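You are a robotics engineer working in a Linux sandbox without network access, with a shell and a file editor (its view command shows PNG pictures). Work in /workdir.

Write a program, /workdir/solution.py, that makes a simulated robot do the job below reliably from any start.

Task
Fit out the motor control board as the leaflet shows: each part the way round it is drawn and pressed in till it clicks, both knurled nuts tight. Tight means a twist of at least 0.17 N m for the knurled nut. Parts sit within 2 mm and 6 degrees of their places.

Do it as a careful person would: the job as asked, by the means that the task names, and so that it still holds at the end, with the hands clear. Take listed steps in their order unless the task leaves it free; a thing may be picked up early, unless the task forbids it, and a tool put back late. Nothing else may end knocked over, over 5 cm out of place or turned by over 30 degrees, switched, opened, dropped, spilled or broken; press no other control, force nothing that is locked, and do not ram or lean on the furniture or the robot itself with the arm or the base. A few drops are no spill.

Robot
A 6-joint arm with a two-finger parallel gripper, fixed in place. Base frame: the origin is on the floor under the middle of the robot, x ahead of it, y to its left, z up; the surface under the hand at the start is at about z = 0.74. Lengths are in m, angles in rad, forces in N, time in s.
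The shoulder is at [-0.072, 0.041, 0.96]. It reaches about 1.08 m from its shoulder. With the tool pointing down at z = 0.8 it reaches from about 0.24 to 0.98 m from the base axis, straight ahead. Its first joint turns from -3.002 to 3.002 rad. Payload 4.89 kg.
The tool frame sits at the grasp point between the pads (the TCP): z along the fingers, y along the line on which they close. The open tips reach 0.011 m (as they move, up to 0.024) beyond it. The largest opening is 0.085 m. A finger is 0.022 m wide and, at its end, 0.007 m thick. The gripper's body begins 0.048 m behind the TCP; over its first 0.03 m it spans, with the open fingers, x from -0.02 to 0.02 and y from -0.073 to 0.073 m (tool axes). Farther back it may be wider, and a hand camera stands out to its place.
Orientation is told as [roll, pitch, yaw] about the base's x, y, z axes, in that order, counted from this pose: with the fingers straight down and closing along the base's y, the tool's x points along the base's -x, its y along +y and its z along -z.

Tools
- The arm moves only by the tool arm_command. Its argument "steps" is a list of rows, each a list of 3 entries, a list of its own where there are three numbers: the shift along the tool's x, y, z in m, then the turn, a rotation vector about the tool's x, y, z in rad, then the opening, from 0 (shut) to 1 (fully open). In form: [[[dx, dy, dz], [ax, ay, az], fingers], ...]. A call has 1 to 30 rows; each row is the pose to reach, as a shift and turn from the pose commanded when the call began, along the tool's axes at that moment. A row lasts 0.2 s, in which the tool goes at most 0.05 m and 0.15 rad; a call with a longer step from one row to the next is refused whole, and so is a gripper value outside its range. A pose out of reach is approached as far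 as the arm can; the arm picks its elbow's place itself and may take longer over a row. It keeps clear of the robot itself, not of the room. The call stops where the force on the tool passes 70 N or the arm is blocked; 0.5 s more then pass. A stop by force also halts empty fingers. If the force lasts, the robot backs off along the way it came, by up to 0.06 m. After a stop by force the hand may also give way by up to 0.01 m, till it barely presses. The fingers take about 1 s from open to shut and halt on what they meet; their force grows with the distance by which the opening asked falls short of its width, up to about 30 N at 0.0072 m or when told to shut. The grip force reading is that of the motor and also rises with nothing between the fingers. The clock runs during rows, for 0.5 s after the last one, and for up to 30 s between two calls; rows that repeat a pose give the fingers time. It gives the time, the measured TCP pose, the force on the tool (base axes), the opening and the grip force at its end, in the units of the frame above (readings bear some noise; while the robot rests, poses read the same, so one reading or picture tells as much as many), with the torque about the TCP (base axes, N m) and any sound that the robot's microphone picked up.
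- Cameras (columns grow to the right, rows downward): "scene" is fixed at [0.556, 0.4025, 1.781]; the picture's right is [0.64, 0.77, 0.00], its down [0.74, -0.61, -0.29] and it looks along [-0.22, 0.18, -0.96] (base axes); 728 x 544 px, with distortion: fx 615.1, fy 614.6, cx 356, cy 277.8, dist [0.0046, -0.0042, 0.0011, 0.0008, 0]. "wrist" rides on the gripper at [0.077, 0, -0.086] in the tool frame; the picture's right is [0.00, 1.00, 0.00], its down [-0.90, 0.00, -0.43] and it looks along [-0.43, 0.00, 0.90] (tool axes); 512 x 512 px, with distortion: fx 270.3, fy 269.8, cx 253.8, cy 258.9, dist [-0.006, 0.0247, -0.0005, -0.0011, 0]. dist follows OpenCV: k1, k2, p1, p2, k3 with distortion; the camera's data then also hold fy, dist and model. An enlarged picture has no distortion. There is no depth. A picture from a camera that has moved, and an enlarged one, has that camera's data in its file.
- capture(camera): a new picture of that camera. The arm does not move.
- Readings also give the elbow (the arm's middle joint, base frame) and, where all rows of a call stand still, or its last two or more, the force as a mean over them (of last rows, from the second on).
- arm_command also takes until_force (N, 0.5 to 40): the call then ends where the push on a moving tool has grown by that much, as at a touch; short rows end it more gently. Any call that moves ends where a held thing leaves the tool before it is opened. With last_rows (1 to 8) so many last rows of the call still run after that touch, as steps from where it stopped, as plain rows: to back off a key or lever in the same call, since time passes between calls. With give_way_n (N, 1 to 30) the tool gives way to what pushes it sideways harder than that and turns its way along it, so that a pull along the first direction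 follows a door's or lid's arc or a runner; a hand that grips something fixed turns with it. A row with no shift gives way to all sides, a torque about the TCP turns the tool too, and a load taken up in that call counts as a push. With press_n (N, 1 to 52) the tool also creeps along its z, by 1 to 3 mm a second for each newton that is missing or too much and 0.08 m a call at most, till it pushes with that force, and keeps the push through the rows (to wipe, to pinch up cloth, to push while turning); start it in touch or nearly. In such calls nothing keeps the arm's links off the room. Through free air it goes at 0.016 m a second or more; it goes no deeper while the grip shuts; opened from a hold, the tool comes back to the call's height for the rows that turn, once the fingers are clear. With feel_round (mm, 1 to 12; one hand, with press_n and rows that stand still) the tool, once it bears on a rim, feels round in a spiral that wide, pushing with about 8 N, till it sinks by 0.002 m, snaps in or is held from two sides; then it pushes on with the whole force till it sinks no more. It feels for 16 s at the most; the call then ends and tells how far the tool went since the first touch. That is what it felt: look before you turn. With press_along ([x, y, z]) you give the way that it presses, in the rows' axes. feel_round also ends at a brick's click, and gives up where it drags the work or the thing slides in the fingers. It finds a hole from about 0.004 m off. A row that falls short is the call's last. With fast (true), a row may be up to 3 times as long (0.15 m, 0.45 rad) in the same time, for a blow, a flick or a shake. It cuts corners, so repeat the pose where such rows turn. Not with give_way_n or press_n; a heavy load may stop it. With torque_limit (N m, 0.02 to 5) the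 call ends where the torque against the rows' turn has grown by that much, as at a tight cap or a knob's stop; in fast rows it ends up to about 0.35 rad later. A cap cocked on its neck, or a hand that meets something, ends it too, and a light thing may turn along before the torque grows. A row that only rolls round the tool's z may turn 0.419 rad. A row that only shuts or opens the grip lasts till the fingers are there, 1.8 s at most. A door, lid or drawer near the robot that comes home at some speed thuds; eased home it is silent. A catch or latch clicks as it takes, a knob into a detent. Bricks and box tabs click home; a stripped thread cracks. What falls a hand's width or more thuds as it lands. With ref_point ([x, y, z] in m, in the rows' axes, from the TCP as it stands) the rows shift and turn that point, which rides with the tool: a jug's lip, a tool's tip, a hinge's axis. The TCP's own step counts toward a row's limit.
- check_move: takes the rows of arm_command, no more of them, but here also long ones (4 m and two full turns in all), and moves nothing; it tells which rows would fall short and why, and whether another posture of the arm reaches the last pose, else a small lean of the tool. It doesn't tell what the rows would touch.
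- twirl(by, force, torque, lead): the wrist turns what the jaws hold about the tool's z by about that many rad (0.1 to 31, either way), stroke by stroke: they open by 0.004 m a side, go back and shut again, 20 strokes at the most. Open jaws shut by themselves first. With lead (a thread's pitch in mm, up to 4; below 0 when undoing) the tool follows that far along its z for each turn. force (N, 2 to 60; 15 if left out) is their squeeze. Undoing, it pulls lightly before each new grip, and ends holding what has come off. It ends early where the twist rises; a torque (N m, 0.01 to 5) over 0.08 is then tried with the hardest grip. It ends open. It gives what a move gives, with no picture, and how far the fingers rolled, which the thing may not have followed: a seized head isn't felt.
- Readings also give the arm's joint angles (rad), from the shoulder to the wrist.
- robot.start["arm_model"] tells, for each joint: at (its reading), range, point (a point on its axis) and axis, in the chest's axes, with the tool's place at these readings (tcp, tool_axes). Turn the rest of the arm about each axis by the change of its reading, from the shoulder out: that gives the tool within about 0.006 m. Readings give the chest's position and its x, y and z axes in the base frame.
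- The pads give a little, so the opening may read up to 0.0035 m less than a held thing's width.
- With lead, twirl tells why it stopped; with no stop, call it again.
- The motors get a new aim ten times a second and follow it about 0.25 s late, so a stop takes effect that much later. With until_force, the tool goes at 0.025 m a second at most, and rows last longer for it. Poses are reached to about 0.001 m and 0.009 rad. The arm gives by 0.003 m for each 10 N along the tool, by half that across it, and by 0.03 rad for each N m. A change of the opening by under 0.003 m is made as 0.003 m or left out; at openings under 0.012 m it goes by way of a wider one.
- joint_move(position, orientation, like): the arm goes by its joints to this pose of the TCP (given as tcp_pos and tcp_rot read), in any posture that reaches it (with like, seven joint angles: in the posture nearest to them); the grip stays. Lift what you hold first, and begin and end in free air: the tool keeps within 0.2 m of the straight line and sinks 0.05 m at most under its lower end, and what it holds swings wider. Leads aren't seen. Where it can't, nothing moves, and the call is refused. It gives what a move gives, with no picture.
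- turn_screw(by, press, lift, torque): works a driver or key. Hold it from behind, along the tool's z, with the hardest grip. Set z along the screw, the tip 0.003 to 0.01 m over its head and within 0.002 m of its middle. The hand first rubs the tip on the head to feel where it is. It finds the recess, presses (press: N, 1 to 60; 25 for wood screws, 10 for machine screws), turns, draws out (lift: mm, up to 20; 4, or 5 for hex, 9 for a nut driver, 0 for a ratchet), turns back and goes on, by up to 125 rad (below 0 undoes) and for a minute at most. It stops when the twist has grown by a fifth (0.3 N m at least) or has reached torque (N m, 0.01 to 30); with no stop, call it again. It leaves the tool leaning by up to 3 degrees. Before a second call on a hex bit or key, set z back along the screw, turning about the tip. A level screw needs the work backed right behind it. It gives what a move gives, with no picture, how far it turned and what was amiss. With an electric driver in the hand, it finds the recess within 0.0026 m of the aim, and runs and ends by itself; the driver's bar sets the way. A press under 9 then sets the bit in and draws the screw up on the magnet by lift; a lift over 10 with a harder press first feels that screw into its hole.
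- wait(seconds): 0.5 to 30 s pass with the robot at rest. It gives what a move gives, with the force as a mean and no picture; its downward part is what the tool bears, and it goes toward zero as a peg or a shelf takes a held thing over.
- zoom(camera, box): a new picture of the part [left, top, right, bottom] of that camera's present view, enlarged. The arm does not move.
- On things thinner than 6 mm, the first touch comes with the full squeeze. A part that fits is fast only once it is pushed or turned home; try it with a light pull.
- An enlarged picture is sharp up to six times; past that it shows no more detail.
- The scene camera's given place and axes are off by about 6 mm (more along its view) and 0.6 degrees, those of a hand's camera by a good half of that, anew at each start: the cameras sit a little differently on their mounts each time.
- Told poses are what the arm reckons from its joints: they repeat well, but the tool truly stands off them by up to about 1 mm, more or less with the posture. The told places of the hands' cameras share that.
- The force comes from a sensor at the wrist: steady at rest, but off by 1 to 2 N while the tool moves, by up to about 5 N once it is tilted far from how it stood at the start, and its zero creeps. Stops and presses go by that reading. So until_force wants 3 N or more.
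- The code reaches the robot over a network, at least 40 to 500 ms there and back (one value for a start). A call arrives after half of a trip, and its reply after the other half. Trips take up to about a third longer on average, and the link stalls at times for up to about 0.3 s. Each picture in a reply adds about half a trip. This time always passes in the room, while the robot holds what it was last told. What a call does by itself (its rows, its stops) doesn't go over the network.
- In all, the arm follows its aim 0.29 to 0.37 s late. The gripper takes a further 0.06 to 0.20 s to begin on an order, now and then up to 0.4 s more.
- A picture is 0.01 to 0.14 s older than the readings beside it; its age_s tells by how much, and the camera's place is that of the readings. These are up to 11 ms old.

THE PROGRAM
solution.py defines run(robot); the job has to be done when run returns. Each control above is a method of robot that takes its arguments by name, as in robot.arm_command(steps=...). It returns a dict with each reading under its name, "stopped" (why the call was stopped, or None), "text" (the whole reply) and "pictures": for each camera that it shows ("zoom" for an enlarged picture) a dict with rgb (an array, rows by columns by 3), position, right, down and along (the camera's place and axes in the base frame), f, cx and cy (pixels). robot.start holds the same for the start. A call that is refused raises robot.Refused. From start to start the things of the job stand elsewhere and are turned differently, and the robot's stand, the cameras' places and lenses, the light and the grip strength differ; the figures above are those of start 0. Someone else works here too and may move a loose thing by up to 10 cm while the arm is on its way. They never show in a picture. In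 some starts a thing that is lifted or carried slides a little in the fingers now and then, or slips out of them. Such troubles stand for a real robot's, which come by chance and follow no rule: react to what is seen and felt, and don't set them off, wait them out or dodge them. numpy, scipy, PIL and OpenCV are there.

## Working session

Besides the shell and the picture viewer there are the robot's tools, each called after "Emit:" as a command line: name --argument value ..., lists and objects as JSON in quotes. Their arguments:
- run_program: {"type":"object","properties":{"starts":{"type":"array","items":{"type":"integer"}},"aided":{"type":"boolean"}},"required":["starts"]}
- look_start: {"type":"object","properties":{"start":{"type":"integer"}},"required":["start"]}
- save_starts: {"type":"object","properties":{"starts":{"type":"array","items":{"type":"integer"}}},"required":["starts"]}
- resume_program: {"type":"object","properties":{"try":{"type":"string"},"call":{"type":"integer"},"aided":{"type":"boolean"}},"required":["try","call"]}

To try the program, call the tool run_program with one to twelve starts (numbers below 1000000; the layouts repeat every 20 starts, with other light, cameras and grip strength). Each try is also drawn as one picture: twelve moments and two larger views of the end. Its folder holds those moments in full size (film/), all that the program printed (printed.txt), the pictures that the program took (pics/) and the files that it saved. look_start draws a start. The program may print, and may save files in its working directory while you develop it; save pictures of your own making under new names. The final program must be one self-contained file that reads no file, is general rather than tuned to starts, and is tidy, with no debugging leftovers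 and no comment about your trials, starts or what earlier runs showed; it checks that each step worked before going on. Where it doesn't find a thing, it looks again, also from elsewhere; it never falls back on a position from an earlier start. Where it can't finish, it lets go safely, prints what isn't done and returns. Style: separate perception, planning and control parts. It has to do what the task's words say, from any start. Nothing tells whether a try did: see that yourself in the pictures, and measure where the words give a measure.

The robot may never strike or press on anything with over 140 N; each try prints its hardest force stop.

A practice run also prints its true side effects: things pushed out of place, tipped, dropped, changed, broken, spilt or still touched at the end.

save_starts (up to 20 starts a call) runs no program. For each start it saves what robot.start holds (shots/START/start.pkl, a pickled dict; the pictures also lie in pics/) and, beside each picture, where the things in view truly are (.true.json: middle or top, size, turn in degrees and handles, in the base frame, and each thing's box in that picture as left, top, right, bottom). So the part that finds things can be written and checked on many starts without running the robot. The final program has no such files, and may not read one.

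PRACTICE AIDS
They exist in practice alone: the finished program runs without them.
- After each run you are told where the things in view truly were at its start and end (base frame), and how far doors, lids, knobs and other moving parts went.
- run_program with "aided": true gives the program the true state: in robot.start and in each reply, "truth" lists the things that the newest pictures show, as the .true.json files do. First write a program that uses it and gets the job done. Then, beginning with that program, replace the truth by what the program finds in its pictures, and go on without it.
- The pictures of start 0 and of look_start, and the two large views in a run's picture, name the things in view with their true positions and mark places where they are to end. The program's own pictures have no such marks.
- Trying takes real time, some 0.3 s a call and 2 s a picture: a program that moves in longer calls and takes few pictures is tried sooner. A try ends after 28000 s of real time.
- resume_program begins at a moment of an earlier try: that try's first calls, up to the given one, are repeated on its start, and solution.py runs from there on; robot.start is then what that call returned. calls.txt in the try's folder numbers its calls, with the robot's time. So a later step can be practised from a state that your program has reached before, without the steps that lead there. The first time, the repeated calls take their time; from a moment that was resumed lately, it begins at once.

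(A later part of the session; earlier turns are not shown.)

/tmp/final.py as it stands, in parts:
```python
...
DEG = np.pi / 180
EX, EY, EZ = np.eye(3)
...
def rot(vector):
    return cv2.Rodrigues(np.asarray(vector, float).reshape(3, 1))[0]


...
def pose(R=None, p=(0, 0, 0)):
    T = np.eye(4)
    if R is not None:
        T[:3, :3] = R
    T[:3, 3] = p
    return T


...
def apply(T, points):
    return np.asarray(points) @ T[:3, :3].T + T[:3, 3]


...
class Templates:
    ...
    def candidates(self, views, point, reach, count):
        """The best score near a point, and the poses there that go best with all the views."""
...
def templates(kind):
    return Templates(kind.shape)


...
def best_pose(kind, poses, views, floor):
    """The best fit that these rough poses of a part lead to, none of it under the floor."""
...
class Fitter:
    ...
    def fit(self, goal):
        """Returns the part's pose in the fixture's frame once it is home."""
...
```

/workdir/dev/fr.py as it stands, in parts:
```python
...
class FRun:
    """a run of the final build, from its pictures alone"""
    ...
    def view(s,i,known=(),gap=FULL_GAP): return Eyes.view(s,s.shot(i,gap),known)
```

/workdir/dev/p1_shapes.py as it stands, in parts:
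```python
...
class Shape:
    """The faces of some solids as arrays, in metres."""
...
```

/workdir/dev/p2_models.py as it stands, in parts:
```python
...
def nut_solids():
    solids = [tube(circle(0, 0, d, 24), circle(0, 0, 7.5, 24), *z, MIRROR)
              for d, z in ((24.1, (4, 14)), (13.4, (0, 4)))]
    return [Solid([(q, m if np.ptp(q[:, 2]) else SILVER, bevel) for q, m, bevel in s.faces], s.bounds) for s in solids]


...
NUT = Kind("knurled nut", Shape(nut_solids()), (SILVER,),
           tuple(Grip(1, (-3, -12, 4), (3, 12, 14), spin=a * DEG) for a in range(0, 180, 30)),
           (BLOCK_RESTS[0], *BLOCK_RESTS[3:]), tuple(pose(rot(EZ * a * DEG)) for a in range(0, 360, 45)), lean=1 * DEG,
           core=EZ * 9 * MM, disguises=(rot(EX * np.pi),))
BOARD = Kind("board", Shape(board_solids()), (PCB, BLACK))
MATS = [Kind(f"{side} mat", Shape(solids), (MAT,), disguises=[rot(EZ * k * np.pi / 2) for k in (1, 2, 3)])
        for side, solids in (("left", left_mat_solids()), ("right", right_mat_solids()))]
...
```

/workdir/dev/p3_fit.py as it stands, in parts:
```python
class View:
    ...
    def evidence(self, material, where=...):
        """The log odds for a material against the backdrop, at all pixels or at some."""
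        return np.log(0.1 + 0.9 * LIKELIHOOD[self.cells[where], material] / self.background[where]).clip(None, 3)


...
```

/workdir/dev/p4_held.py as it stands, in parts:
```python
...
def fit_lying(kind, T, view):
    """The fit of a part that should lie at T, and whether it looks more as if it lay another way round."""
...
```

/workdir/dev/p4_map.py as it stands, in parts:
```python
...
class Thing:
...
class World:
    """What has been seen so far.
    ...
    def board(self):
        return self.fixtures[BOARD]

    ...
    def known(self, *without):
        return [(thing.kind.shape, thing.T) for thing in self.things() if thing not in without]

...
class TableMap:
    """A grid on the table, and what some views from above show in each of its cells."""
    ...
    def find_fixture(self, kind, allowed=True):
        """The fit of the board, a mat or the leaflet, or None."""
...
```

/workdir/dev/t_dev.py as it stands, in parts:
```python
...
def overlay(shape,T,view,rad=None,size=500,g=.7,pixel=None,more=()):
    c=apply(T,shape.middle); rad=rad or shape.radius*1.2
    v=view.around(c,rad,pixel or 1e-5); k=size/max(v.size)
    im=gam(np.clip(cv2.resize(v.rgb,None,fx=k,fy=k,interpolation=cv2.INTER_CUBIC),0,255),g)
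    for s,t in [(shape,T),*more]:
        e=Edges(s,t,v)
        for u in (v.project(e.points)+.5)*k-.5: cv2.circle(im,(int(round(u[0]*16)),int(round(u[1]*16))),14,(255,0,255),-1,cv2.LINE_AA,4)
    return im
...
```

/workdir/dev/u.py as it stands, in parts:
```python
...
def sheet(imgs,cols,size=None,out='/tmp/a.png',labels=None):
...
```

View /tmp/a.png

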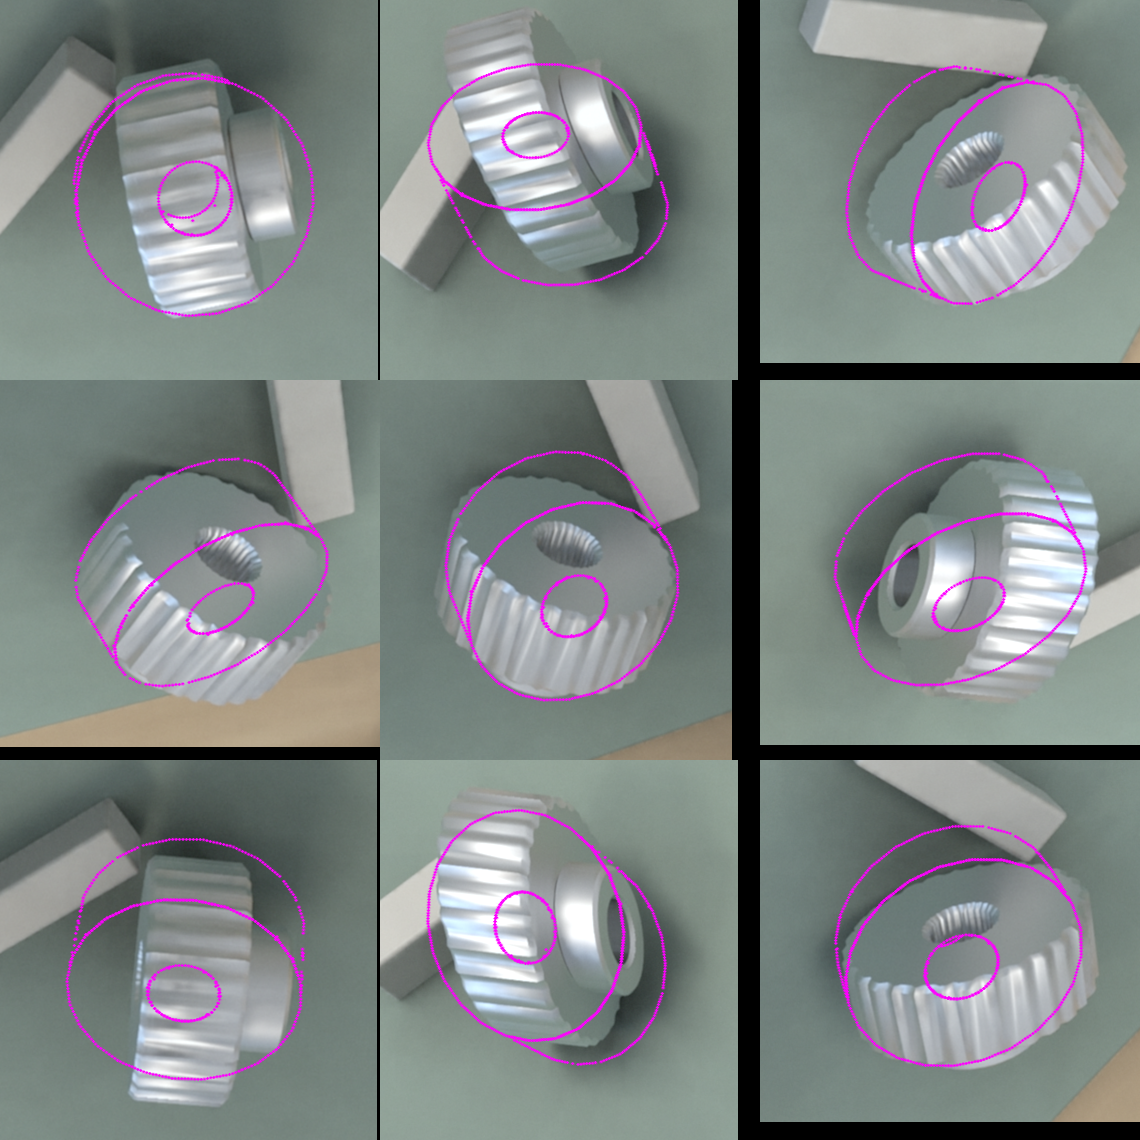

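```bash
cd /workdir/dev; sed -n 185,262p p2_models.py; grep -n -A42 "^class Shape" p1_shapes.py; cat p6_grasp.py
```

```text
    rests: tuple = (((0, 0, -1), 0),)
    twins: tuple = (np.eye(4),)
    lean: float = 25 * DEG
    core: tuple = (0, 0, 0)
    disguises: tuple = (rot(EZ * np.pi),)


def all_round(low, high, top=None):
    return Grip(0, low, high), Grip(1, low, high), Grip(2, (*low[:2], top[0]), (*high[:2], top[1]), 3)


def card_kind(name, solids, telltale, length, width):
    side = np.arctan2(width / 2 - 6, 11.8)
    grips = (Grip(1, (-4.5, -6, 4.1), (7.5, 6, 15.9)), Grip(0, (-4.5, -6, 4.1), (7.5, 6, 15.9), 0.6),
             Grip(0, (length[0], -width / 2, 1), (length[1], width / 2, 4.1), 0.3),
             Grip(1, (length[0], -width / 2, 0), (length[1], width / 2, 4.1), 0.8),
             Grip(2, (-4.5, -6, -6), (7.5, 6, 15.9), 3))
    rests = (((0, 0, -1), 0), *(((0, s * np.cos(side), np.sin(side)), 1) for s in (-1, 1)))
    return Kind(name, Shape(solids, 1.007), telltale, grips, rests, core=EZ * 7 * MM)


HALF_TURN = (np.eye(4), pose(rot(EZ * np.pi)))
CUBE_TURNS = [A @ B @ C for A in (np.eye(3), rot(EZ * np.pi / 2)) for B in (np.roll(np.eye(3), k, 0) for k in range(3))
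              for C in (np.eye(3), rot(EX * np.pi), rot(EY * np.pi), rot(EZ * np.pi))]
BLOCK_RESTS = (((0, 0, -1), 0), ((0, -1, 0), 1), ((0, 1, 0), 1), ((-1, 0, 0), 1), ((1, 0, 0), 1))

DRIVER = card_kind("motor driver", driver_solids(), (PURPLE, BLUE), (-10.15, 10.15), 15.3)
PROCESSOR = card_kind("processor card", processor_solids(), (NAVY,), (-22.75, 21.9), 17.9)
TERMINAL = Kind("terminal block", Shape(terminal_solids(), 1.002), (GREEN,),
                all_round((-10.5, -6.5, 0), (10.5, 6.5, 15), (-7, 19)), BLOCK_RESTS,
                core=EZ * 7.5 * MM, disguises=CUBE_TURNS[1:4])
RELAY = Kind("relay", Shape(relay_solids()), (BLACK,), all_round((-13, -13, 0), (13, 13, 24), (-7.5, 24)), BLOCK_RESTS,
             core=EZ * 11.9 * MM, disguises=CUBE_TURNS[1:])
RADIO = Kind("radio card", Shape(radio_solids()), (RED,),
             (Grip(1, (-8, -4.4, 5.8), (8, 0.8, 22)), Grip(0, (-11, -0.8, 3), (11, 0.8, 30), 1),
              Grip(0, (-11, -2.9, 0), (11, 2.9, 3), 2), Grip(0, (-8, -4.4, 5.8), (8, -0.8, 22), 2, least=2)),
             (((0, -1, 0), 1), ((0, 1, 0.08), 1)), lean=60 * DEG, core=EZ * 14 * MM)
FUSES = [Kind(f"{name} fuse", Shape(fuse_solids(colour)), (colour,),
              (Grip(0, (-9.45, -2.3, 0), (9.45, 2.3, 13)), Grip(1, (-9.45, -2.85, 7), (9.45, 2.85, 13), 0.3),
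               Grip(1, (-7.2, -0.35, -6.5), (7.2, 0.35, 0), 2), Grip(2, (-7.2, -0.6, -6.5), (7.2, 0.6, 13), 3)),
              (((0, -1, -0.05), 1), ((0, 1, -0.05), 1)), HALF_TURN, 60 * DEG,
              EZ * 6.5 * MM, (rot(EX * np.pi),))
         for name, (colour, _) in zip(("yellow", "blue", "red"), FUSE_PADS)]
BRIDGE = Kind("fan bridge", Shape(bridge_solids()), (ORANGE, BLACK),
              (Grip(1, (-17, -20, 4), (17, 20, 16)), Grip(0, (-20, -17, 4), (20, 17, 16), 0.5)),
              BLOCK_RESTS[:3], HALF_TURN, disguises=())
NUT = Kind("knurled nut", Shape(nut_solids()), (SILVER,),
           tuple(Grip(1, (-3, -12, 4), (3, 12, 14), spin=a * DEG) for a in range(0, 180, 30)),
           (BLOCK_RESTS[0], *BLOCK_RESTS[3:]), tuple(pose(rot(EZ * a * DEG)) for a in range(0, 360, 45)), lean=1 * DEG,
           core=EZ * 9 * MM, disguises=(rot(EX * np.pi),))
BOARD = Kind("board", Shape(board_solids()), (PCB, BLACK))
MATS = [Kind(f"{side} mat", Shape(solids), (MAT,), disguises=[rot(EZ * k * np.pi / 2) for k in (1, 2, 3)])
        for side, solids in (("left", left_mat_solids()), ("right", right_mat_solids()))]
LEAFLET = Kind("leaflet", Shape(leaflet_solids()), disguises=())
LEAFLET_FOOT = Shape([decal(rectangle(0, 0, 520, 56), 0, WOOD), decal(rectangle(0, 20, 420, 40), 1, CARD)])

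# The leaflet's steps in their order: each part with its place on the board. The models above
# are built the way round in which the leaflet draws them.
STEPS = [[(kind, pose(p=np.array(place) * MM)) for kind, place in step] for step in (
    [(DRIVER, (x, 6, SEAT)) for x in COLUMNS],
    [(TERMINAL, (x, 44, SEAT)) for x in COLUMNS],
    [(RADIO, (8, -38, SEAT)), (PROCESSOR, (-56, -38, SEAT))],
    [(kind, (78, y, SEAT)) for kind, (_, y) in zip(FUSES, FUSE_PADS)] + [(RELAY, (72, -41, SEAT))],
    [(BRIDGE, (-20, 6, SHOULDER))],
    [(NUT, (*post, SHOULDER + 4)) for post in POSTS])]
PLACES = [place for step in STEPS for place in step]
PART_KINDS = list(dict.fromkeys(kind for kind, _ in PLACES))

# The holders on the mats in which a thin part can be stood for a new grip, as (holder, mat, place on the mat).
HOLDERS = {kind: [(Kind("holder", Shape([socket(0, 0, length, 5.45, MAT_TOP - HOLDER_TOP, 0, WHITE, 1.9, 0.95)])), mat,
                   pose(p=np.array([*place, HOLDER_TOP]) * MM)) for place in places]
           for kinds, length, mat, places in (([RADIO], 23.55, MATS[0], [RADIO_HOLDER]),
                                              (FUSES, 19.05, MATS[1], FUSE_HOLDERS))
           for kind in kinds}
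73:class Shape:
74-    """The faces of some solids as arrays, in metres."""
75-
76-    def __init__(self, solids, scale=1.0):
77-        faces = [face for solid in solids for face in solid.faces]
78-        self.quads = np.array([face[0] for face in faces]) * MM * scale
79-        self.material = np.array([face[1] for face in faces])
80-        self.bevel = np.array([face[2] for face in faces]) * MM
81-        q = self.quads
82-        self.normal = unit(np.cross(q[:, 2] - q[:, 0], q[:, 3] - q[:, 1]))
83-        self.boxes = np.reshape([s.bounds for s in solids if s.bounds is not None], (-1, 2, 3)) * MM
84-        self.corners = np.unique(q.reshape(-1, 3), axis=0)
85-        self.low, self.high = self.corners.min(0), self.corners.max(0)
86-        self.middle = (self.low + self.high) / 2
87-        self.radius = np.linalg.norm(self.corners - self.middle, axis=1).max()
88-        self.area = np.mean((self.high - self.low) * np.roll(self.high - self.low, 1))


STAND_OFF, LIFT, HOVER = 55 * MM, 40 * MM, 55 * MM
STEEPEST = 62 * DEG
AS_IT_LIES, TIPPED = 3, 4


@dataclass
class Goal:
    """Where a part may be put: into a fixture, or on the table with a direction of its own pointing down.

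    turns_left counts the set-downs that are still needed after this one; it is -1 for the part's place.
    """
    turns_left: int
    fixture: Thing = None
    T: np.ndarray = None
    down: tuple = None


@dataclass
class Move:
    """How to take a part and where to put it. hold is the tool's pose in the part's frame."""
    hold: np.ndarray
    width: float
    opening: float
    back: np.ndarray
    goal: Goal
    cost: float


def lean_of(tools):
    return np.arccos(np.clip(-tools[..., 2, 2], -1, 1))


def crowding(gap):
    """The cost of having so little room."""
    return 0.25 * np.maximum(4 - gap / MM, 0) + 0.05 * np.maximum(8 - gap / MM, 0) + np.where(gap < 0.5 * MM, np.inf, 0)


def opened(width, spare):
    """An opening that is wider than a part by some spare, and that the jaws go to directly."""
    return max(width + spare, 12.5 * MM)


def all_pairs(a, b):
    return (grid.ravel() for grid in np.meshgrid(a, b))


def holds_on(shape, grip, T):
    """Tool poses in the part's frame that put the pads on a grip from above, their costs, and the grip's width."""
    low, high = np.array(grip.low) * MM, np.array(grip.high) * MM
    middle, size = (low + high) / 2, high - low
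    closing, u, v = np.roll(np.eye(3), -grip.axis, 0)
    spin = pose(rot(EZ * grip.spin))
    up, floor = (T @ spin)[2, :3], np.min(shape.corners @ T[2, :3]) + 0.7 * MM
    rise = unit(up - closing * (up @ closing))
    width, face = size @ closing, (size @ u) * (size @ v) / MM ** 2
    share = (np.arange(7) - 3) / 7
    patch = middle + (share[:, None, None] * size * u + share[:, None] * size * v).reshape(-1, 3)
    step = 1 * MM if min(size @ u, size @ v) < 6 * MM else 2 * MM
    deep, aside = all_pairs(np.arange(-8 * MM, 15 * MM, step), np.arange(-14 * MM, 15 * MM, 2 * step))
    holds, costs = [np.zeros((0, 4, 4))], [np.zeros(0)]
    for angle, y in itertools.product(np.arange(0, 360, 5) * DEG, (closing, -closing)):
        z = u * np.cos(angle) + v * np.sin(angle)
        x = np.cross(y, z)
        if up @ z > -np.cos(STEEPEST):
            continue
        tips = middle + np.outer(deep, z) + np.outer(aside, x)
        under = floor - (tips @ up - 11 * MM * abs(x @ up))
        tips += np.outer(under * (under > 0) * (under < step), rise)
        inside = np.minimum((tips @ z)[:, None] - patch @ z, 11 * MM - np.abs((tips @ x)[:, None] - patch @ x))
        covered = np.clip(inside / (1.5 * MM), 0, 1).mean(1)
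        good = covered * face > min(grip.least, 0.3 * face)
        holds.append(np.tile(pose(np.c_[x, y, z]), (good.sum(), 1, 1)))
        holds[-1][:, :3, 3] = tips[good] - finger_tip(width) * z
        costs.append((grip.cost + 20 / (8 + covered * face) + 0.6 * (1 - covered) + 0.02 * np.abs(aside) / MM)[good])
    holds, costs = np.concatenate(holds), np.concatenate(costs)
    if len(holds):
        bounds = shape.boxes[:, :, grip.axis]
        proud = (bounds[:, 0] < low[grip.axis] - 0.4 * MM) | (bounds[:, 1] > high[grip.axis] + 0.4 * MM)
        fingers = finger_boxes(width + 8 * MM, width)[[0, 1, 3, 4]].at(holds)
        free = palm_boxes(width)[:1].at(holds).clearance(Boxes.of(shape.boxes), 1 * MM) > 0
        free &= fingers.clearance(Boxes.of(shape.boxes[proud]), 2 * MM) > (1.4 if grip.least > 3 else 0.7) * MM
        holds, costs = holds[free], costs[free]
    return spin @ holds, costs, width


@cache
def skin(shape):
    """Points spread evenly over a shape's faces."""
    spacing = max(0.9 * MM, shape.radius / 45)
    points = []
    for a, b, c, d in shape.quads:
        s, t = (np.linspace(0, 1, 2 + int(np.linalg.norm(side) / spacing)) for side in (b - a, d - a))
        near, far = a + np.outer(s, b - a), d + np.outer(s, c - d)
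        points.append((near + t[:, None, None] * (far - near)).reshape(-1, 3))
    points = np.concatenate(points)
    return points[np.unique(np.round(points / spacing), axis=0, return_index=True)[1]]


def pinches(kind, T):
    """Batches of (holds, costs, width) that squeeze a part level from any side; those across its core hold best."""
    shape = kind.shape
    points, core = apply(T, skin(shape)), apply(T, kind.core)
    offsets, heights = all_pairs(np.linspace(-0.8, 0.8, 11) * shape.radius, np.array([0.8, 2.5, 5, 9]) * MM)
    for yaw in np.arange(0, 180, 6) * DEG:
        across, y = rot(EZ * yaw).T[:2]
        along, wide = (points - core) @ across, points @ y
        batches = {}
        for lean in np.arange(-55, 56, 11) * DEG:
            z = across * np.sin(lean) - EZ * np.cos(lean)
            x = np.cross(y, z)
            tips = core + np.outer(offsets, across) + x * 11 * MM * np.sign(x[2]) * min(abs(lean) / 0.4, 1)
            tips[:, 2] = points[:, 2].min() + heights + 11 * MM * abs(x[2])
            inside = np.minimum((tips @ z)[:, None] - points @ z, 11 * MM - np.abs((tips @ x)[:, None] - points @ x))
            for tip, depth in zip(tips, inside):
                between = np.flatnonzero(depth > -0.5 * MM)
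                if depth.max() < 1.5 * MM:
                    continue
                low, high = wide[between].min(), wide[between].max()
                a, b = (points[between[np.abs(wide[between] - face) < 0.4 * MM]].mean(0) for face in (low, high))
                skew = np.linalg.norm(np.cross(b - a, y)) / (high - low + 1e-6)
                if skew < 1 and 3 * MM < high - low < 70 * MM:
                    width = np.ceil((high - low) / MM) * MM
                    p = tip + y * ((low + high) / 2 - tip @ y) - finger_tip(width) * z
                    off_core = abs(np.average(along[between], weights=depth[between] + 0.5 * MM)) / width
                    cost = 2 * skew + (6 * MM / depth.max()) ** 2 + 20 * off_core
                    batches.setdefault(width, []).extend((pose(np.c_[s * x, s * y, z], p), cost) for s in (-1, 1))
        for width, rows in batches.items():
            holds = inv(T) @ np.array([tool for tool, _ in rows])
            hand = hand_boxes(width + 10 * MM, width + 4 * MM)
            free = hand.at(holds).clearance(Boxes.of(shape.boxes), 1 * MM) > -0.1 * MM
            if free.any():
                yield holds[free], np.array([cost for _, cost in rows])[free] + 3, width


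def rest_pose(shape, down, spot, yaw):
    R = rot(EZ * yaw) @ turn_onto(unit(down), -EZ)
    middle = R @ shape.middle
    return pose(R, spot - [middle[0], middle[1], (shape.corners @ R.T)[:, 2].min()])


def awkwardness(tools):
    """The cost of leaning the hand."""
    lean = lean_of(tools)
    return 0.7 * lean ** 2 + 3 * np.maximum(lean - 50 * DEG, 0) + np.where(lean > STEEPEST + 0.01, np.inf, 0)


class MovePlanner:
    """Finds the next move that brings one part nearer to its place on the board."""

    def __init__(self, world, thing, place, shunned=()):
        self.kind, self.spots, self.start, self.shunned = thing.kind, world.spots, thing.T, shunned
        self.space = Space(world, [thing])
        self.prospects = {}
        kind = self.kind
        self.rests = [Goal(left, down=down) for down, left in kind.rests]
        seats = [Goal(-1, world.board, world.board.T @ place @ twin) for twin in kind.twins]
        for holder in world.holders(kind):
            if distance_between(holder.T, thing.T) > 4 * MM:
                seats += [Goal(0, holder, holder.T @ twin) for twin in HALF_TURN]
        others = sum((other.boxes() for other in world.loose if other is not thing), Boxes.of([]))
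        part = Boxes.of(kind.shape.boxes)
        self.goals = self.rests + [goal for goal in seats if part.at(goal.T[None]).clearance(others, 2 * MM) > MM]

    def plan(self):
        """The best move by one of the part's own grips, or None. Holds like the shunned ones are avoided."""
        return self._best(self.start, self.goals, self._grips(self.start), True)

    def relocate(self):
        """A move by any hold that takes the part to a free spot, as it lies or tipped so that it falls over."""
        down = -self.start[2, :3]
        sides = [unit(np.cross(down, axis)) for axis in np.eye(3)[np.argsort(np.abs(down))[:2]]]
        goals = [Goal(AS_IT_LIES, down=down)]
        goals += [Goal(TIPPED, down=rot(s * side * 50 * DEG) @ down) for side in sides for s in (-1, 1)]
        return self._best(self.start, goals, [*self._grips(self.start), *pinches(self.kind, self.start)], True)

    def _grips(self, T):
        return [holds_on(self.kind.shape, grip, T) for grip in self.kind.grips]

    def put_away(self, hold, width):
        """A goal on the table at which the part can be let go as it is held now, or None."""
        hand, down = hand_boxes(opened(width, 8 * MM), width), hold[:3, 2]
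        for goal in sorted(self.rests, key=lambda goal: self._end_costs(goal, hold[None], hand)[0]):
            if np.isfinite(self._end_costs(goal, hold[None], hand)[0]):
                for _, T in self._free_poses(goal, hold, width):
                    return Goal(goal.turns_left, T=T)
        for drop in np.array([0, 4, 10, 20]) * MM:
            for _, T in self._free_poses(Goal(TIPPED, down=down), hold, width, drop):
                return Goal(TIPPED, T=T)
        return None

    def _end_costs(self, goal, holds, hand):
        if goal.fixture:
            tools = goal.T @ holds
            lean, camera_low = lean_of(tools), np.maximum(-tools[:, 2, 0], 0)
            steepness = unit((holds @ MOUNT)[:, :3, 3] - self.kind.shape.middle)[:, 2]
            costs = (1.5 * lean + (2 if goal.turns_left < 0 else 6) * camera_low
                     + 15 * np.maximum(steepness - np.cos(32 * DEG), 0))
            costs = np.where((lean <= self.kind.lean) & (steepness < np.cos(20 * DEG)), costs, np.inf)
        else:
            tools = rest_pose(self.kind.shape, goal.down, np.zeros(3), 0) @ holds
            costs = awkwardness(tools) + crowding(hand.at(tools).lowest())
        return costs + 6 * (1 + goal.turns_left)

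    def _options(self, T, goals, grips):
        """Batches of (costs, holds, width, opening, goal), with the costs that are known without looking round."""
        for holds, costs, width in grips:
            hand = hand_boxes(opened(width, 5 * MM), width)
            keep = hand.at(T @ holds).lowest() > self.space.floor + 0.5 * MM
            holds, costs = holds[keep], costs[keep]
            costs = costs + awkwardness(T @ holds) + 1.5 * np.abs((T @ holds)[:, 2, 1])
            for other in self.shunned:
                costs += 2.5 * (np.sum((T @ holds)[:, :3, :3] * other[:3, :3], (1, 2)) > 2.9)
            for goal in goals:
                total = costs + self._end_costs(goal, holds, hand)
                order = np.argsort(total)[:np.isfinite(total).sum()]
                for part in np.array_split(order, len(order) // 120 + 1) if len(order) else ():
                    for spare, tight in ((10 * MM, 0), (6 * MM, 0.5), (3.5 * MM, 1.2)):
                        yield total[part] + tight, holds[part], width, opened(width, spare), goal

    def _best(self, T, goals, grips, look_ahead):
        best = None
        for costs, holds, width, opening, goal in sorted(self._options(T, goals, grips), key=lambda row: row[0][0]):
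            limit = np.inf if best is None else best.cost - (0.15 if look_ahead else 2)
            if costs[0] > limit:
                break
            checks = [(T, hand_boxes(opening, width) + mouth_box(width), True)]
            if goal.fixture:
                release = hand_boxes(opened(width, 5 * MM), width)
                checks += [(shifted(goal.T, up * EZ), release, up == 0) for up in (0, 10 * MM, 25 * MM, HOVER)]
            for where, boxes, counts in checks:
                alive = costs < limit
                if alive.any():
                    extra = crowding(self.space.room(where @ holds[alive], boxes, 8 * MM))
                    costs[alive] += (extra + 3 * self._hidden(where, holds[alive]) if counts
                                     else np.where(np.isinf(extra), np.inf, 0))
            for i in np.argsort(costs)[:3]:
                back = self._way_in(T @ holds[i], width, opening) if costs[i] < limit else None
                end = back is not None and (self._settle(goal, holds[i], width) if look_ahead else goal)
                if end:
                    best = Move(holds[i], width, opening, back, end, costs[i])
                    break
        return best

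    def _hidden(self, T, holds):
        """Whether something stands between the part at T and the hand camera."""
        return self.space.boxes.cut(apply(T, self.kind.shape.middle), (T @ holds @ MOUNT)[:, :3, 3])

    def _way_in(self, tool, width, opening):
        """The direction from which the hand can come to a pose; None if it cannot, or cannot lift from there."""
        outward = unit((tool[:3, 3] - SHOULDER_POINT) * [1, 1, 0])
        ways = [EZ, unit(EZ - tool[:3, 2]), -tool[:3, 2], unit(EZ - 0.6 * outward)]
        steps = np.array([3, 7, 13, 22, LIFT / MM, STAND_OFF / MM]) * MM
        hand = hand_boxes(opening)
        room = [np.min(self.space.room([shifted(tool, way * s) for s in steps], hand) - 0.1 * steps) for way in ways]
        way = int(np.argmax(np.minimum(room, 2 * MM) - 0.2 * MM * np.arange(len(ways))))
        lifted = self.space.room([shifted(tool, EZ * s) for s in steps[:-1]], hand_boxes(width))
        return ways[way] if room[way] >= 0 and lifted.min() >= 0 else None

    def _settle(self, goal, hold, width):
        """The goal with a pose from which the part's next move takes it further, or None."""
        if goal.turns_left < 0:
            return goal
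        poses = [(None, goal.T)] if goal.fixture else itertools.islice(self._free_poses(goal, hold, width), 8)
        for key, T in poses:
            key = id(goal), key
            if key not in self.prospects:
                nearer = [other for other in self.goals if other.turns_left < goal.turns_left]
                self.prospects[key] = goal.turns_left == TIPPED or self._best(T, nearer, self._grips(T), False)
            if self.prospects[key]:
                return Goal(goal.turns_left, goal.fixture, T)
        return None

    def _free_poses(self, goal, hold, width, drop=0.0):
        """Numbered poses at free spots in which the part can be let go."""
        shape, hand = self.kind.shape, hand_boxes(opened(width, 8 * MM), width)
        for n, spot in enumerate(self.spots):
            rests = np.array([rest_pose(shape, goal.down, spot + drop * EZ, yaw * DEG) for yaw in range(0, 360, 30)])
            tools = rests @ hold
            free = self.space.room(tools, hand) > 0.5 * MM
            free &= self.space.room([shifted(tool, LIFT * EZ) for tool in tools], hand, 25 * MM) > 20 * MM
            free &= Boxes.of(shape.boxes).at(rests).clearance(self.space.boxes, 40 * MM) > 30 * MM
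            outward = unit((spot - SHOULDER_POINT) * [1, 1, 0])
            for k in sorted(np.flatnonzero(free), key=lambda k: -abs(tools[k, :3, 1] @ outward))[:4]:
                yield (n, k), rests[k]
```

```bash
cd /workdir/runs; grep -l "==== 1[56] knurled nut" */notes.txt | wc -l; for f in */notes.txt; do n=$(grep -c "==== 1[56] knurled nut" $f); if [ $n -gt 2 ]; then echo $f; grep "==== 1[56] knurled nut" $f | cut -c1-120; fi; done; grep -n "\.material\b" ../dev/p*.py
```

```text
45
020_start0/notes.txt
[p106 c499 t888] ==== 15 knurled nut lean 2 0 left -1 True 24.00 34.00 0.76
[p120 c531 t949] ==== 15 knurled nut lean 1 0 left -1 True 24.00 34.00 0.76
[p128 c565 t1168] ==== 16 knurled nut lean 50 0 left -1 True 24.00 34.00 1.37
021_start22/notes.txt
[p244 c1015 t1942] ==== 15 knurled nut lean -1 0 left -1 True 24.00 34.00 3.77
[p253 c1049 t2154] ==== 15 knurled nut lean 0 0 left -1 True 24.00 34.00 6.80
[p351 c1264 t2623] ==== 15 knurled nut lean 1 0 left -1 True 24.00 34.00 3.78
[p367 c1309 t2707] ==== 15 knurled nut lean -1 0 left -1 True 24.00 34.00 3.80
[p383 c1404 t2847] ==== 15 knurled nut lean 2 0 left -1 True 24.00 34.00 3.84
[p399 c1496 t2978] ==== 15 knurled nut lean -2 0 left -1 True 24.00 34.00 3.83
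[p416 c1590 t3114] ==== 15 knurled nut lean -2 0 left -1 True 24.00 34.00 3.84
[p432 c1682 t3248] ==== 15 knurled nut lean -2 0 left -1 True 24.00 34.00 3.86
[p448 c1772 t3379] ==== 15 knurled nut lean 2 0 left -1 True 24.00 34.00 3.86
[p464 c1865 t3521] ==== 15 knurled nut lean -2 0 left -1 True 24.00 34.00 3.86
[p480 c1957 t3653] ==== 15 knurled nut lean -1 0 left -1 True 24.00 34.00 3.85
[p496 c2050 t3788] ==== 15 knurled nut lean 1 0 left -1 True 24.00 34.00 5.30
[p512 c2143 t3919] ==== 15 knurled nut lean 1 0 left -1 True 24.00 34.00 3.85
[p528 c2239 t4059] ==== 15 knurled nut lean -1 -0 left -1 True 24.00 34.00 5.30
[p544 c2334 t4199] ==== 15 knurled nut lean 2 0 left -1 True 24.00 34.00 5.30
[p560 c2425 t4333] ==== 15 knurled nut lean -1 0 left -1 True 24.00 34.00 5.33
[p576 c2520 t4470] ==== 15 knurled nut lean 2 0 left -1 True 24.00 34.00 5.34
[p592 c2614 t4612] ==== 15 knurled nut lean 1 0 left -1 True 24.00 34.00 5.35
[p608 c2706 t4743] ==== 15 knurled nut lean -1 0 left -1 True 24.00 34.00 5.33
[p624 c2799 t4881] ==== 15 knurled nut lean -1 0 left -1 True 24.00 34.00 5.34
[p640 c2891 t5018] ==== 16 knurled nut lean -1 -0 left -1 True 24.00 34.00 3.80
[p1846 c5486 t10472] ==== 15 knurled nut lean -44 -44 left 3 False 18.00 24.00 37.29
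[p1846 c5488 t10488] ==== 15 knurled nut lean 44 44 left 3 False 18.00 24.00 37.29
[p1846 c5489 t10498] ==== 15 knurled nut lean 44 44 left 3 False 18.00 24.00 38.79
021_start23/notes.txt
[p241 c1002 t2234] ==== 15 knurled nut lean -1 -0 left -1 True 24.00 34.00 3.77
[p247 c1030 t2447] ==== 16 knurled nut lean -19 -20 left 0 False 24.00 34.00 7.26
[p251 c1048 t2493] ==== 16 knurled nut lean 0 0 left -1 True 24.00 34.00 3.80
021_start25/notes.txt
[p248 c1003 t2043] ==== 15 knurled nut lean 1 0 left -1 True 24.00 34.00 3.74
[p254 c1033 t2257] ==== 16 knurled nut lean 7 -10 left 0 False 24.00 34.00 7.37
[p258 c1050 t2296] ==== 16 knurled nut lean 0 0 left -1 True 24.00 34.00 3.80
021_start29/notes.txt
[p234 c937 t1949] ==== 15 knurled nut lean -1 0 left -1 True 24.00 34.00 3.74
[p243 c972 t2176] ==== 15 knurled nut lean 1 0 left -1 True 24.00 34.00 6.76
[p347 c1199 t2710] ==== 15 knurled nut lean 1 0 left -1 True 24.00 34.00 3.74
[p363 c1290 t2861] ==== 15 knurled nut lean -1 0 left -1 True 24.00 34.00 3.80
[p379 c1380 t3010] ==== 15 knurled nut lean 1 0 left -1 True 24.00 34.00 3.84
[p395 c1472 t3170] ==== 15 knurled nut lean -1 0 left -1 True 24.00 34.00 3.84
[p411 c1564 t3322] ==== 15 knurled nut lean -1 0 left -1 True 24.00 34.00 3.83
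[p427 c1656 t3475] ==== 15 knurled nut lean -1 0 left -1 True 24.00 34.00 3.85
[p443 c1750 t3633] ==== 15 knurled nut lean -1 0 left -1 True 24.00 34.00 3.80
[p459 c1839 t3778] ==== 15 knurled nut lean 1 0 left -1 True 24.00 34.00 3.85
[p475 c1933 t3944] ==== 15 knurled nut lean -1 -0 left -1 True 24.00 34.00 5.35
[p491 c2025 t4097] ==== 15 knurled nut lean -1 0 left -1 True 24.00 34.00 3.85
[p508 c2119 t4253] ==== 15 knurled nut lean 1 0 left -1 True 24.00 34.00 5.30
[p524 c2210 t4403] ==== 15 knurled nut lean -1 0 left -1 True 24.00 34.00 5.33
[p540 c2303 t4558] ==== 15 knurled nut lean -1 0 left -1 True 24.00 34.00 5.30
[p556 c2394 t4712] ==== 15 knurled nut lean 1 0 left -1 True 24.00 34.00 3.82
[p572 c2486 t4867] ==== 15 knurled nut lean 1 0 left -1 True 24.00 34.00 3.82
[p588 c2580 t5028] ==== 15 knurled nut lean 1 0 left -1 True 24.00 34.00 5.30
[p604 c2671 t5180] ==== 15 knurled nut lean -1 0 left -1 True 24.00 34.00 5.30
[p705 c2893 t5676] ==== 15 knurled nut lean 1 0 left -1 True 24.00 34.00 5.34
[p721 c2983 t5832] ==== 16 knurled nut lean -1 0 left -1 True 24.00 34.00 3.80
[p730 c3018 t6057] ==== 16 knurled nut lean 2 0 left -1 True 24.00 34.00 6.78
021_start33/notes.txt
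[p233 c962 t1933] ==== 15 knurled nut lean -1 0 left -1 True 24.00 34.00 3.74
[p239 c990 t2138] ==== 16 knurled nut lean -1 0 left -1 True 24.00 34.00 3.79
[p245 c1013 t2187] ==== 16 knurled nut lean -1 0 left -1 True 24.00 34.00 3.80
021_start36/notes.txt
[p233 c963 t1788] ==== 15 knurled nut lean -1 0 left -1 True 24.00 34.00 3.73
[p239 c989 t1991] ==== 16 knurled nut lean 4 5 left 0 False 24.00 34.00 6.80
[p243 c1006 t2027] ==== 16 knurled nut lean 0 0 left -1 True 24.00 34.00 3.80
023_start63/notes.txt
[p259 c1046 t1967] ==== 15 knurled nut lean 1 0 left -1 True 24.00 34.00 3.76 peak MB 354
[p265 c1080 t2186] ==== 16 knurled nut lean -15 -15 left 0 False 24.00 34.00 7.15 peak MB 354
[p269 c1098 t2226] ==== 16 knurled nut lean 0 0 left -1 True 24.00 34.00 3.80 peak MB 354
023_start65/notes.txt
[p238 c985 t1900] ==== 15 knurled nut lean 1 0 left -1 True 24.00 34.00 3.75 peak MB 357
[p244 c1014 t2100] ==== 16 knurled nut lean 7 -10 left 0 False 24.00 34.00 7.53 peak MB 357
[p248 c1031 t2138] ==== 16 knurled nut lean -0 0 left -1 True 24.00 34.00 3.80 peak MB 357
024_start76/notes.txt
[p241 c993 t1906] ==== 15 knurled nut lean -1 0 left -1 True 24.00 34.00 3.73 peak MB 324
[p247 c1021 t2114] ==== 16 knurled nut lean 4 5 left 0 False 24.00 34.00 6.80 peak MB 324
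[p251 c1038 t2152] ==== 16 knurled nut lean 0 0 left -1 True 24.00 34.00 3.80 peak MB 324
../dev/p1_shapes.py:79:        self.material = np.array([face[1] for face in faces])
../dev/p3_fit.py:68:            material[ids >= 0] = shape.material[ids[ids >= 0]] if n < len(self.known) else -1
../dev/p3_fit.py:147:        alike = (other >= 0) & (shape.material[other] == shape.material[face])
../dev/p3_fit.py:160:        self.inner = shape.material[face[keep]]
../dev/p3_fit.py:161:        self.outer = np.where(other >= 0, shape.material[other], -1)[keep]
../dev/p3_fit.py:264:        odds = crop.evidence(shape.material[edges.ids[drawn]], drawn).sum()
../dev/p4_map.py:111:        layers = [(image, ((ids >= 0) & (shape.material[ids] == m)).astype(np.float32))
../dev/p4_search.py:8:        self.shape, self.materials = shape, np.unique(shape.material)
../dev/p4_search.py:19:            fine = (ids >= 0)[..., None] & (shape.material[ids][..., None] == self.materials)
```

```bash
cd /workdir/dev; cat xf.py; echo -----; cat dbg.py; echo ----; cat mk.sh; ls
```

```text
_run=run; _init=Job.__init__
def _i(self,robot): _init(self,robot); DBG['arm']=self.arm; DBG['job']=self
Job.__init__=_i
def run(robot):
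    t0=time.time()
    try: _run(Counted(robot))
    finally:
        job=DBG['job']; save_state(job.eyes,job.world); print('pics',len(DBG['shots']),'real',int(time.time()-t0),'cpu',int(time.process_time()),'peak MB',resource.getrusage(0).ru_maxrss//1024)
-----


import pickle, time, sys, traceback, resource
def last_error():
    e = sys.exc_info()[1]
    return str(e) if isinstance(e, Trouble) else 'ERROR ' + traceback.format_exc()
np.set_printoptions(precision=1, suppress=True, linewidth=200)
DBG = dict(shots=[], arm=None)
def fmt(a):
    if isinstance(a, Fit): return 'fit(s%.2f c%.2f e%.2f sh%.2f %s tilt %.0f)' % (a.score, a.colour, a.edges, a.shown, a.T[:3, 3] * 1e3, np.arccos(np.clip(a.T[2, 2], -1, 1)) / DEG)
    if isinstance(a, np.ndarray): return str(a * 1e3)
    if isinstance(a, tuple): return ' '.join(fmt(x) for x in a)
    if isinstance(a, float): return '%.2f' % a
    return str(a)
def note(*a):
    print('[p%d c%d t%.0f]' % (len(DBG['shots']), DBG.get('calls', 0), DBG['arm'].reading['clock'] if DBG['arm'] else 0), fmt(a), *(['peak MB', resource.getrusage(0).ru_maxrss // 1024] if a[0] == '====' else []), flush=True, file=DBG.get('notes'))
_shoot = Eyes.shoot
def shoot(self, point, radius):
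    s = _shoot(self, point, radius); DBG['shots'].append(dict(tool=s.tool, lens=s.lens, gap=s.gap, point=point, radius=radius, world=dump_world(self.world))); return s
Eyes.shoot = shoot
ALLK = {k.name: k for k in [*PART_KINDS, BOARD, *MATS, LEAFLET]}
def dump_world(w):
    return dict(table=w.table, fixtures=[(t.kind.name, t.T.copy(), t.doubt) for t in w.fixtures.values()], loose=[(t.kind.name, t.T.copy(), t.doubt) for t in w.loose], seated=dict(w.seated), clutter=(w.clutter.centre, w.clutter.axes, w.clutter.half))
def load_world(w, d):
    w.table = d['table']; w.fixtures = {ALLK[n]: Thing(ALLK[n], T, x) for n, T, x in d['fixtures']}; w.loose = [Thing(ALLK[n], T, x) for n, T, x in d['loose']]; w.seated = dict(d['seated']); w.clutter = Boxes(*d['clutter'])
class Counted:
    def __init__(s, robot): s.r = robot; s.start = robot.start; s.Refused = robot.Refused; s.log = open('texts.txt', 'w'); DBG['notes'] = open('notes.txt', 'w'); DBG['shots'] = []; DBG['calls'] = 0
    def __getattr__(s, name):
        def call(**k):
            r = getattr(s.r, name)(**k); DBG['calls'] = DBG.get('calls', 0) + 1
            if name not in ('zoom', 'capture'): s.log.write('%d %s %s rows %d | %s\n' % (DBG['calls'], name, {a: b for a, b in k.items() if a != 'steps'}, len(k.get('steps', ())), r['text'].replace('\n', ' / '))); s.log.flush()
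            return r
        return call
def save_state(eyes, world):
    pickle.dump(dict(shots=DBG['shots'], mount=eyes.mount, gains=eyes.gains, world=dump_world(world), lens=eyes.lens, spots=getattr(world, 'spots', None)), open('state.pkl', 'wb'))
----
#!/bin/bash
cd /workdir/dev; for f in "$@"; do cat $f.py; done > /workdir/solution.py
base.txt
board.pkl
board2.pkl
boot0.pkl
boot1.pkl
cal.pkl
d.py
dbg.py
e.py
embed.py
embedded.pkl
epi.pkl
fake.py
final.py
final_v1.py
fr.py
he.pkl
lab.pkl
mk.sh
nv.py
old1
old2
old3
p0_head.py
p1_shapes.py
p2_models.py
p3_colour.py
p3_fit.py
p4_cal.py
p4_held.py
p4_map.py
p4_search.py
p5_space.py
p6_grasp.py
p6_old.txt
p7_arm.py
p8_survey.py
p9_hand.py
pa_job.py
pal.pkl
parts.pkl
pb_run.py
pics.py
short.sed
st.py
st2.py
t_board.py
t_board2.py
t_body.py
t_boot.py
t_cal.py
t_col.py
t_colour0.py
t_dev.py
t_epi.py
t_epi2.py
t_epi3.py
t_f.py
t_f2.py
t_far.py
t_he.py
t_hold.py
t_holder.py
t_lab.py
t_leaf.py
t_leaf0.py
t_m.py
t_m2.py
t_map.py
t_mc.py
t_pal.py
t_parts.py
t_pinch.py
t_plan.py
t_plan2.py
t_sc.py
t_search.py
t_slide.py
t_tune.py
t_why.py
t_world.py
u.py
x1.py
x2.py
x3.py
x4.py
x5.py
x6.py
x7.py
x8.py
x9.py
x_base.py
xa.py
xb.py
xf.py
```

```bash
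cd /workdir/dev; python3 - <<'E'
def sub(f,a,b):
    s=open(f).read(); assert s.count(a)==1,(f,a,s.count(a)); open(f,'w').write(s.replace(a,b))
s=open('p1_shapes.py').read(); print(s[s.index('class Shape'):][:1500])
sub('p1_shapes.py','''np.roll(self.high - self.low, 1))
''','''np.roll(self.high - self.low, 1))

    def look(self, T):
        """The material that each face shows at a pose."""
        return self.material


class PolishedShape(Shape):
    """A shape that is bright where it faces up, and elsewhere mirrors the table."""

    def look(self, T):
        return np.where(self.normal @ T[2, :3] > 0.45, SILVER, MIRROR)
''')
sub('p2_models.py','Shape(nut_solids())','PolishedShape(nut_solids())')
sub('p3_fit.py','material[ids >= 0] = shape.material[ids[ids >= 0]]','material[ids >= 0] = shape.look(T)[ids[ids >= 0]]')
sub('p3_fit.py','self.inner = shape.material[face[keep]]','self.inner = shape.look(T)[face[keep]]')
sub('p3_fit.py','np.where(other >= 0, shape.material[other], -1)[keep]','np.where(other >= 0, shape.look(T)[other], -1)[keep]')
sub('p3_fit.py','crop.evidence(shape.material[edges.ids[drawn]], drawn)','crop.evidence(shape.look(fit.T)[edges.ids[drawn]], drawn)')
E
cat > /tmp/s.py <<'E'
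exec(open('/workdir/dev/fr.py').read())
r=FRun('025_start104',.749,.274,4)
p=np.array([.877,.07,.761])
mat=MATS[1]
w=World(); w.table=r.board[2,3]; w.fixtures[BOARD]=Thing(BOARD,r.board)
m=TableMap([r.view(i) for i in (1218,1230,1242,1277,1293)],r.board[:3,3],.5,w.table); f=m.find_fixture(mat); w.fixtures[mat]=Thing(mat,f.T); print(f.T[:3,3])
pickle.dump(f.T,open('/tmp/mat104.pkl','wb'))
ims=[]
for ids in ((1244,1246,1248),(1252,1254,1256),(1295,1297,1299)):
    views=[r.view(i,w.known()) for i in ids]
    sc,poses=templates(NUT).candidates(views,p,.9*NUT.shape.radius,12)
    c=apply(poses[0],NUT.shape.middle); print(c*1e3)
    hs=[pose(R,c-R@NUT.shape.middle) for R in (rot(EZ*a*DEG)@rot(EY*np.pi/2) for a in range(0,360,30))]
    f=best_pose(NUT,poses+hs,views,.74)
    print(ids,fmt(f),f.T[:3,2])
    print('  flat only',fmt(best_pose(NUT,poses,views,.74)))
    for v in views: print('   single',fmt(fit_lying(NUT,f.T,v)[0]))
    ims+=[overlay(NUT.shape,f.T,v,size=380) for v in views]
sheet(ims,3)
E
OMP_NUM_THREADS=1 python3 /tmp/s.py
```

```text
class Shape:
    """The faces of some solids as arrays, in metres."""

    def __init__(self, solids, scale=1.0):
        faces = [face for solid in solids for face in solid.faces]
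        self.quads = np.array([face[0] for face in faces]) * MM * scale
        self.material = np.array([face[1] for face in faces])
        self.bevel = np.array([face[2] for face in faces]) * MM
        q = self.quads
        self.normal = unit(np.cross(q[:, 2] - q[:, 0], q[:, 3] - q[:, 1]))
        self.boxes = np.reshape([s.bounds for s in solids if s.bounds is not None], (-1, 2, 3)) * MM
        self.corners = np.unique(q.reshape(-1, 3), axis=0)
        self.low, self.high = self.corners.min(0), self.corners.max(0)
        self.middle = (self.low + self.high) / 2
        self.radius = np.linalg.norm(self.corners - self.middle, axis=1).max()
        self.area = np.mean((self.high - self.low) * np.roll(self.high - self.low, 1))

[0.8  0.04 0.74]
[873.85  72.47 761.11]
(1244, 1246, 1248) fit(s4.82 c1.69 e0.74 sh1.10 [882.14  65.87 762.09] tilt 91) [-0.77  0.63 -0.01]
  flat only fit(s4.82 c1.69 e0.74 sh1.10 [882.14  65.87 762.09] tilt 91)
[p0 c0 t0] sight fit(s4.66 c1.97 e0.76 sh0.83 [882.67  67.01 762.79] tilt 91) [0.53 1.14 0.7 ] 0.09 -0.98
   single fit(s4.66 c1.97 e0.76 sh0.83 [882.67  67.01 762.79] tilt 91)
[p0 c0 t0] sight fit(s4.62 c1.43 e0.71 sh1.24 [881.99  64.31 762.27] tilt 91) [-0.16 -1.56  0.18] 0.59 -1.32
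   single fit(s4.62 c1.43 e0.71 sh1.24 [881.99  64.31 762.27] tilt 91)
[p0 c0 t0] sight fit(s5.21 c1.71 e0.77 sh1.24 [881.43  66.   761.75] tilt 91) [-0.71  0.13 -0.34] 1.02 -2.47
   single fit(s5.21 c1.71 e0.77 sh1.24 [881.43  66.   761.75] tilt 91)
[873.88  72.83 763.2 ]
(1252, 1254, 1256) fit(s4.61 c1.42 e0.73 sh1.19 [882.43  65.9  761.92] tilt 91) [-0.77  0.64 -0.02]
  flat only fit(s2.91 c0.96 e0.44 sh1.21 [875.9   74.69 749.95] tilt 23)
[p0 c0 t0] sight fit(s4.86 c1.51 e0.77 sh1.18 [881.38  65.85 761.86] tilt 91) [-1.05 -0.05 -0.06] 0.39 -2.16
   single fit(s4.86 c1.51 e0.77 sh1.18 [881.38  65.85 761.86] tilt 91)
[p0 c0 t0] sight fit(s4.94 c1.66 e0.74 sh1.17 [882.48  66.31 761.49] tilt 91) [ 0.05  0.41 -0.42] 0.29 -2.30
   single fit(s4.94 c1.66 e0.74 sh1.17 [882.48  66.31 761.49] tilt 91)
[p0 c0 t0] sight fit(s4.16 c1.09 e0.71 sh1.20 [882.97  65.41 762.67] tilt 91) [ 0.54 -0.49  0.76] 0.44 -0.32
   single fit(s4.16 c1.09 e0.71 sh1.20 [882.97  65.41 762.67] tilt 91)
[874.23  72.56 761.58]
(1295, 1297, 1299) fit(s4.62 c1.54 e0.72 sh1.12 [882.26  66.11 763.3 ] tilt 91) [-0.78  0.63 -0.02]
  flat only fit(s2.78 c0.80 e0.45 sh1.23 [876.82  66.89 767.65] tilt 147)
[p0 c0 t0] sight fit(s4.45 c2.02 e0.73 sh0.76 [883.22  68.1  764.87] tilt 91) [0.96 1.99 1.57] 1.69 -1.57
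   single fit(s4.45 c2.02 e0.73 sh0.76 [883.22  68.1  764.87] tilt 91)
[p0 c0 t0] sight fit(s4.16 c1.02 e0.69 sh1.37 [882.89  64.02 763.35] tilt 91) [ 0.64 -2.09  0.06] 0.31 -0.66
   single fit(s4.16 c1.02 e0.69 sh1.37 [882.89  64.02 763.35] tilt 91)
[p0 c0 t0] sight fit(s5.36 c1.80 e0.80 sh1.20 [880.51  66.37 763.47] tilt 91) [-1.75  0.26  0.17] 0.97 -2.78
   single fit(s5.36 c1.80 e0.80 sh1.20 [880.51  66.37 763.47] tilt 91)
```

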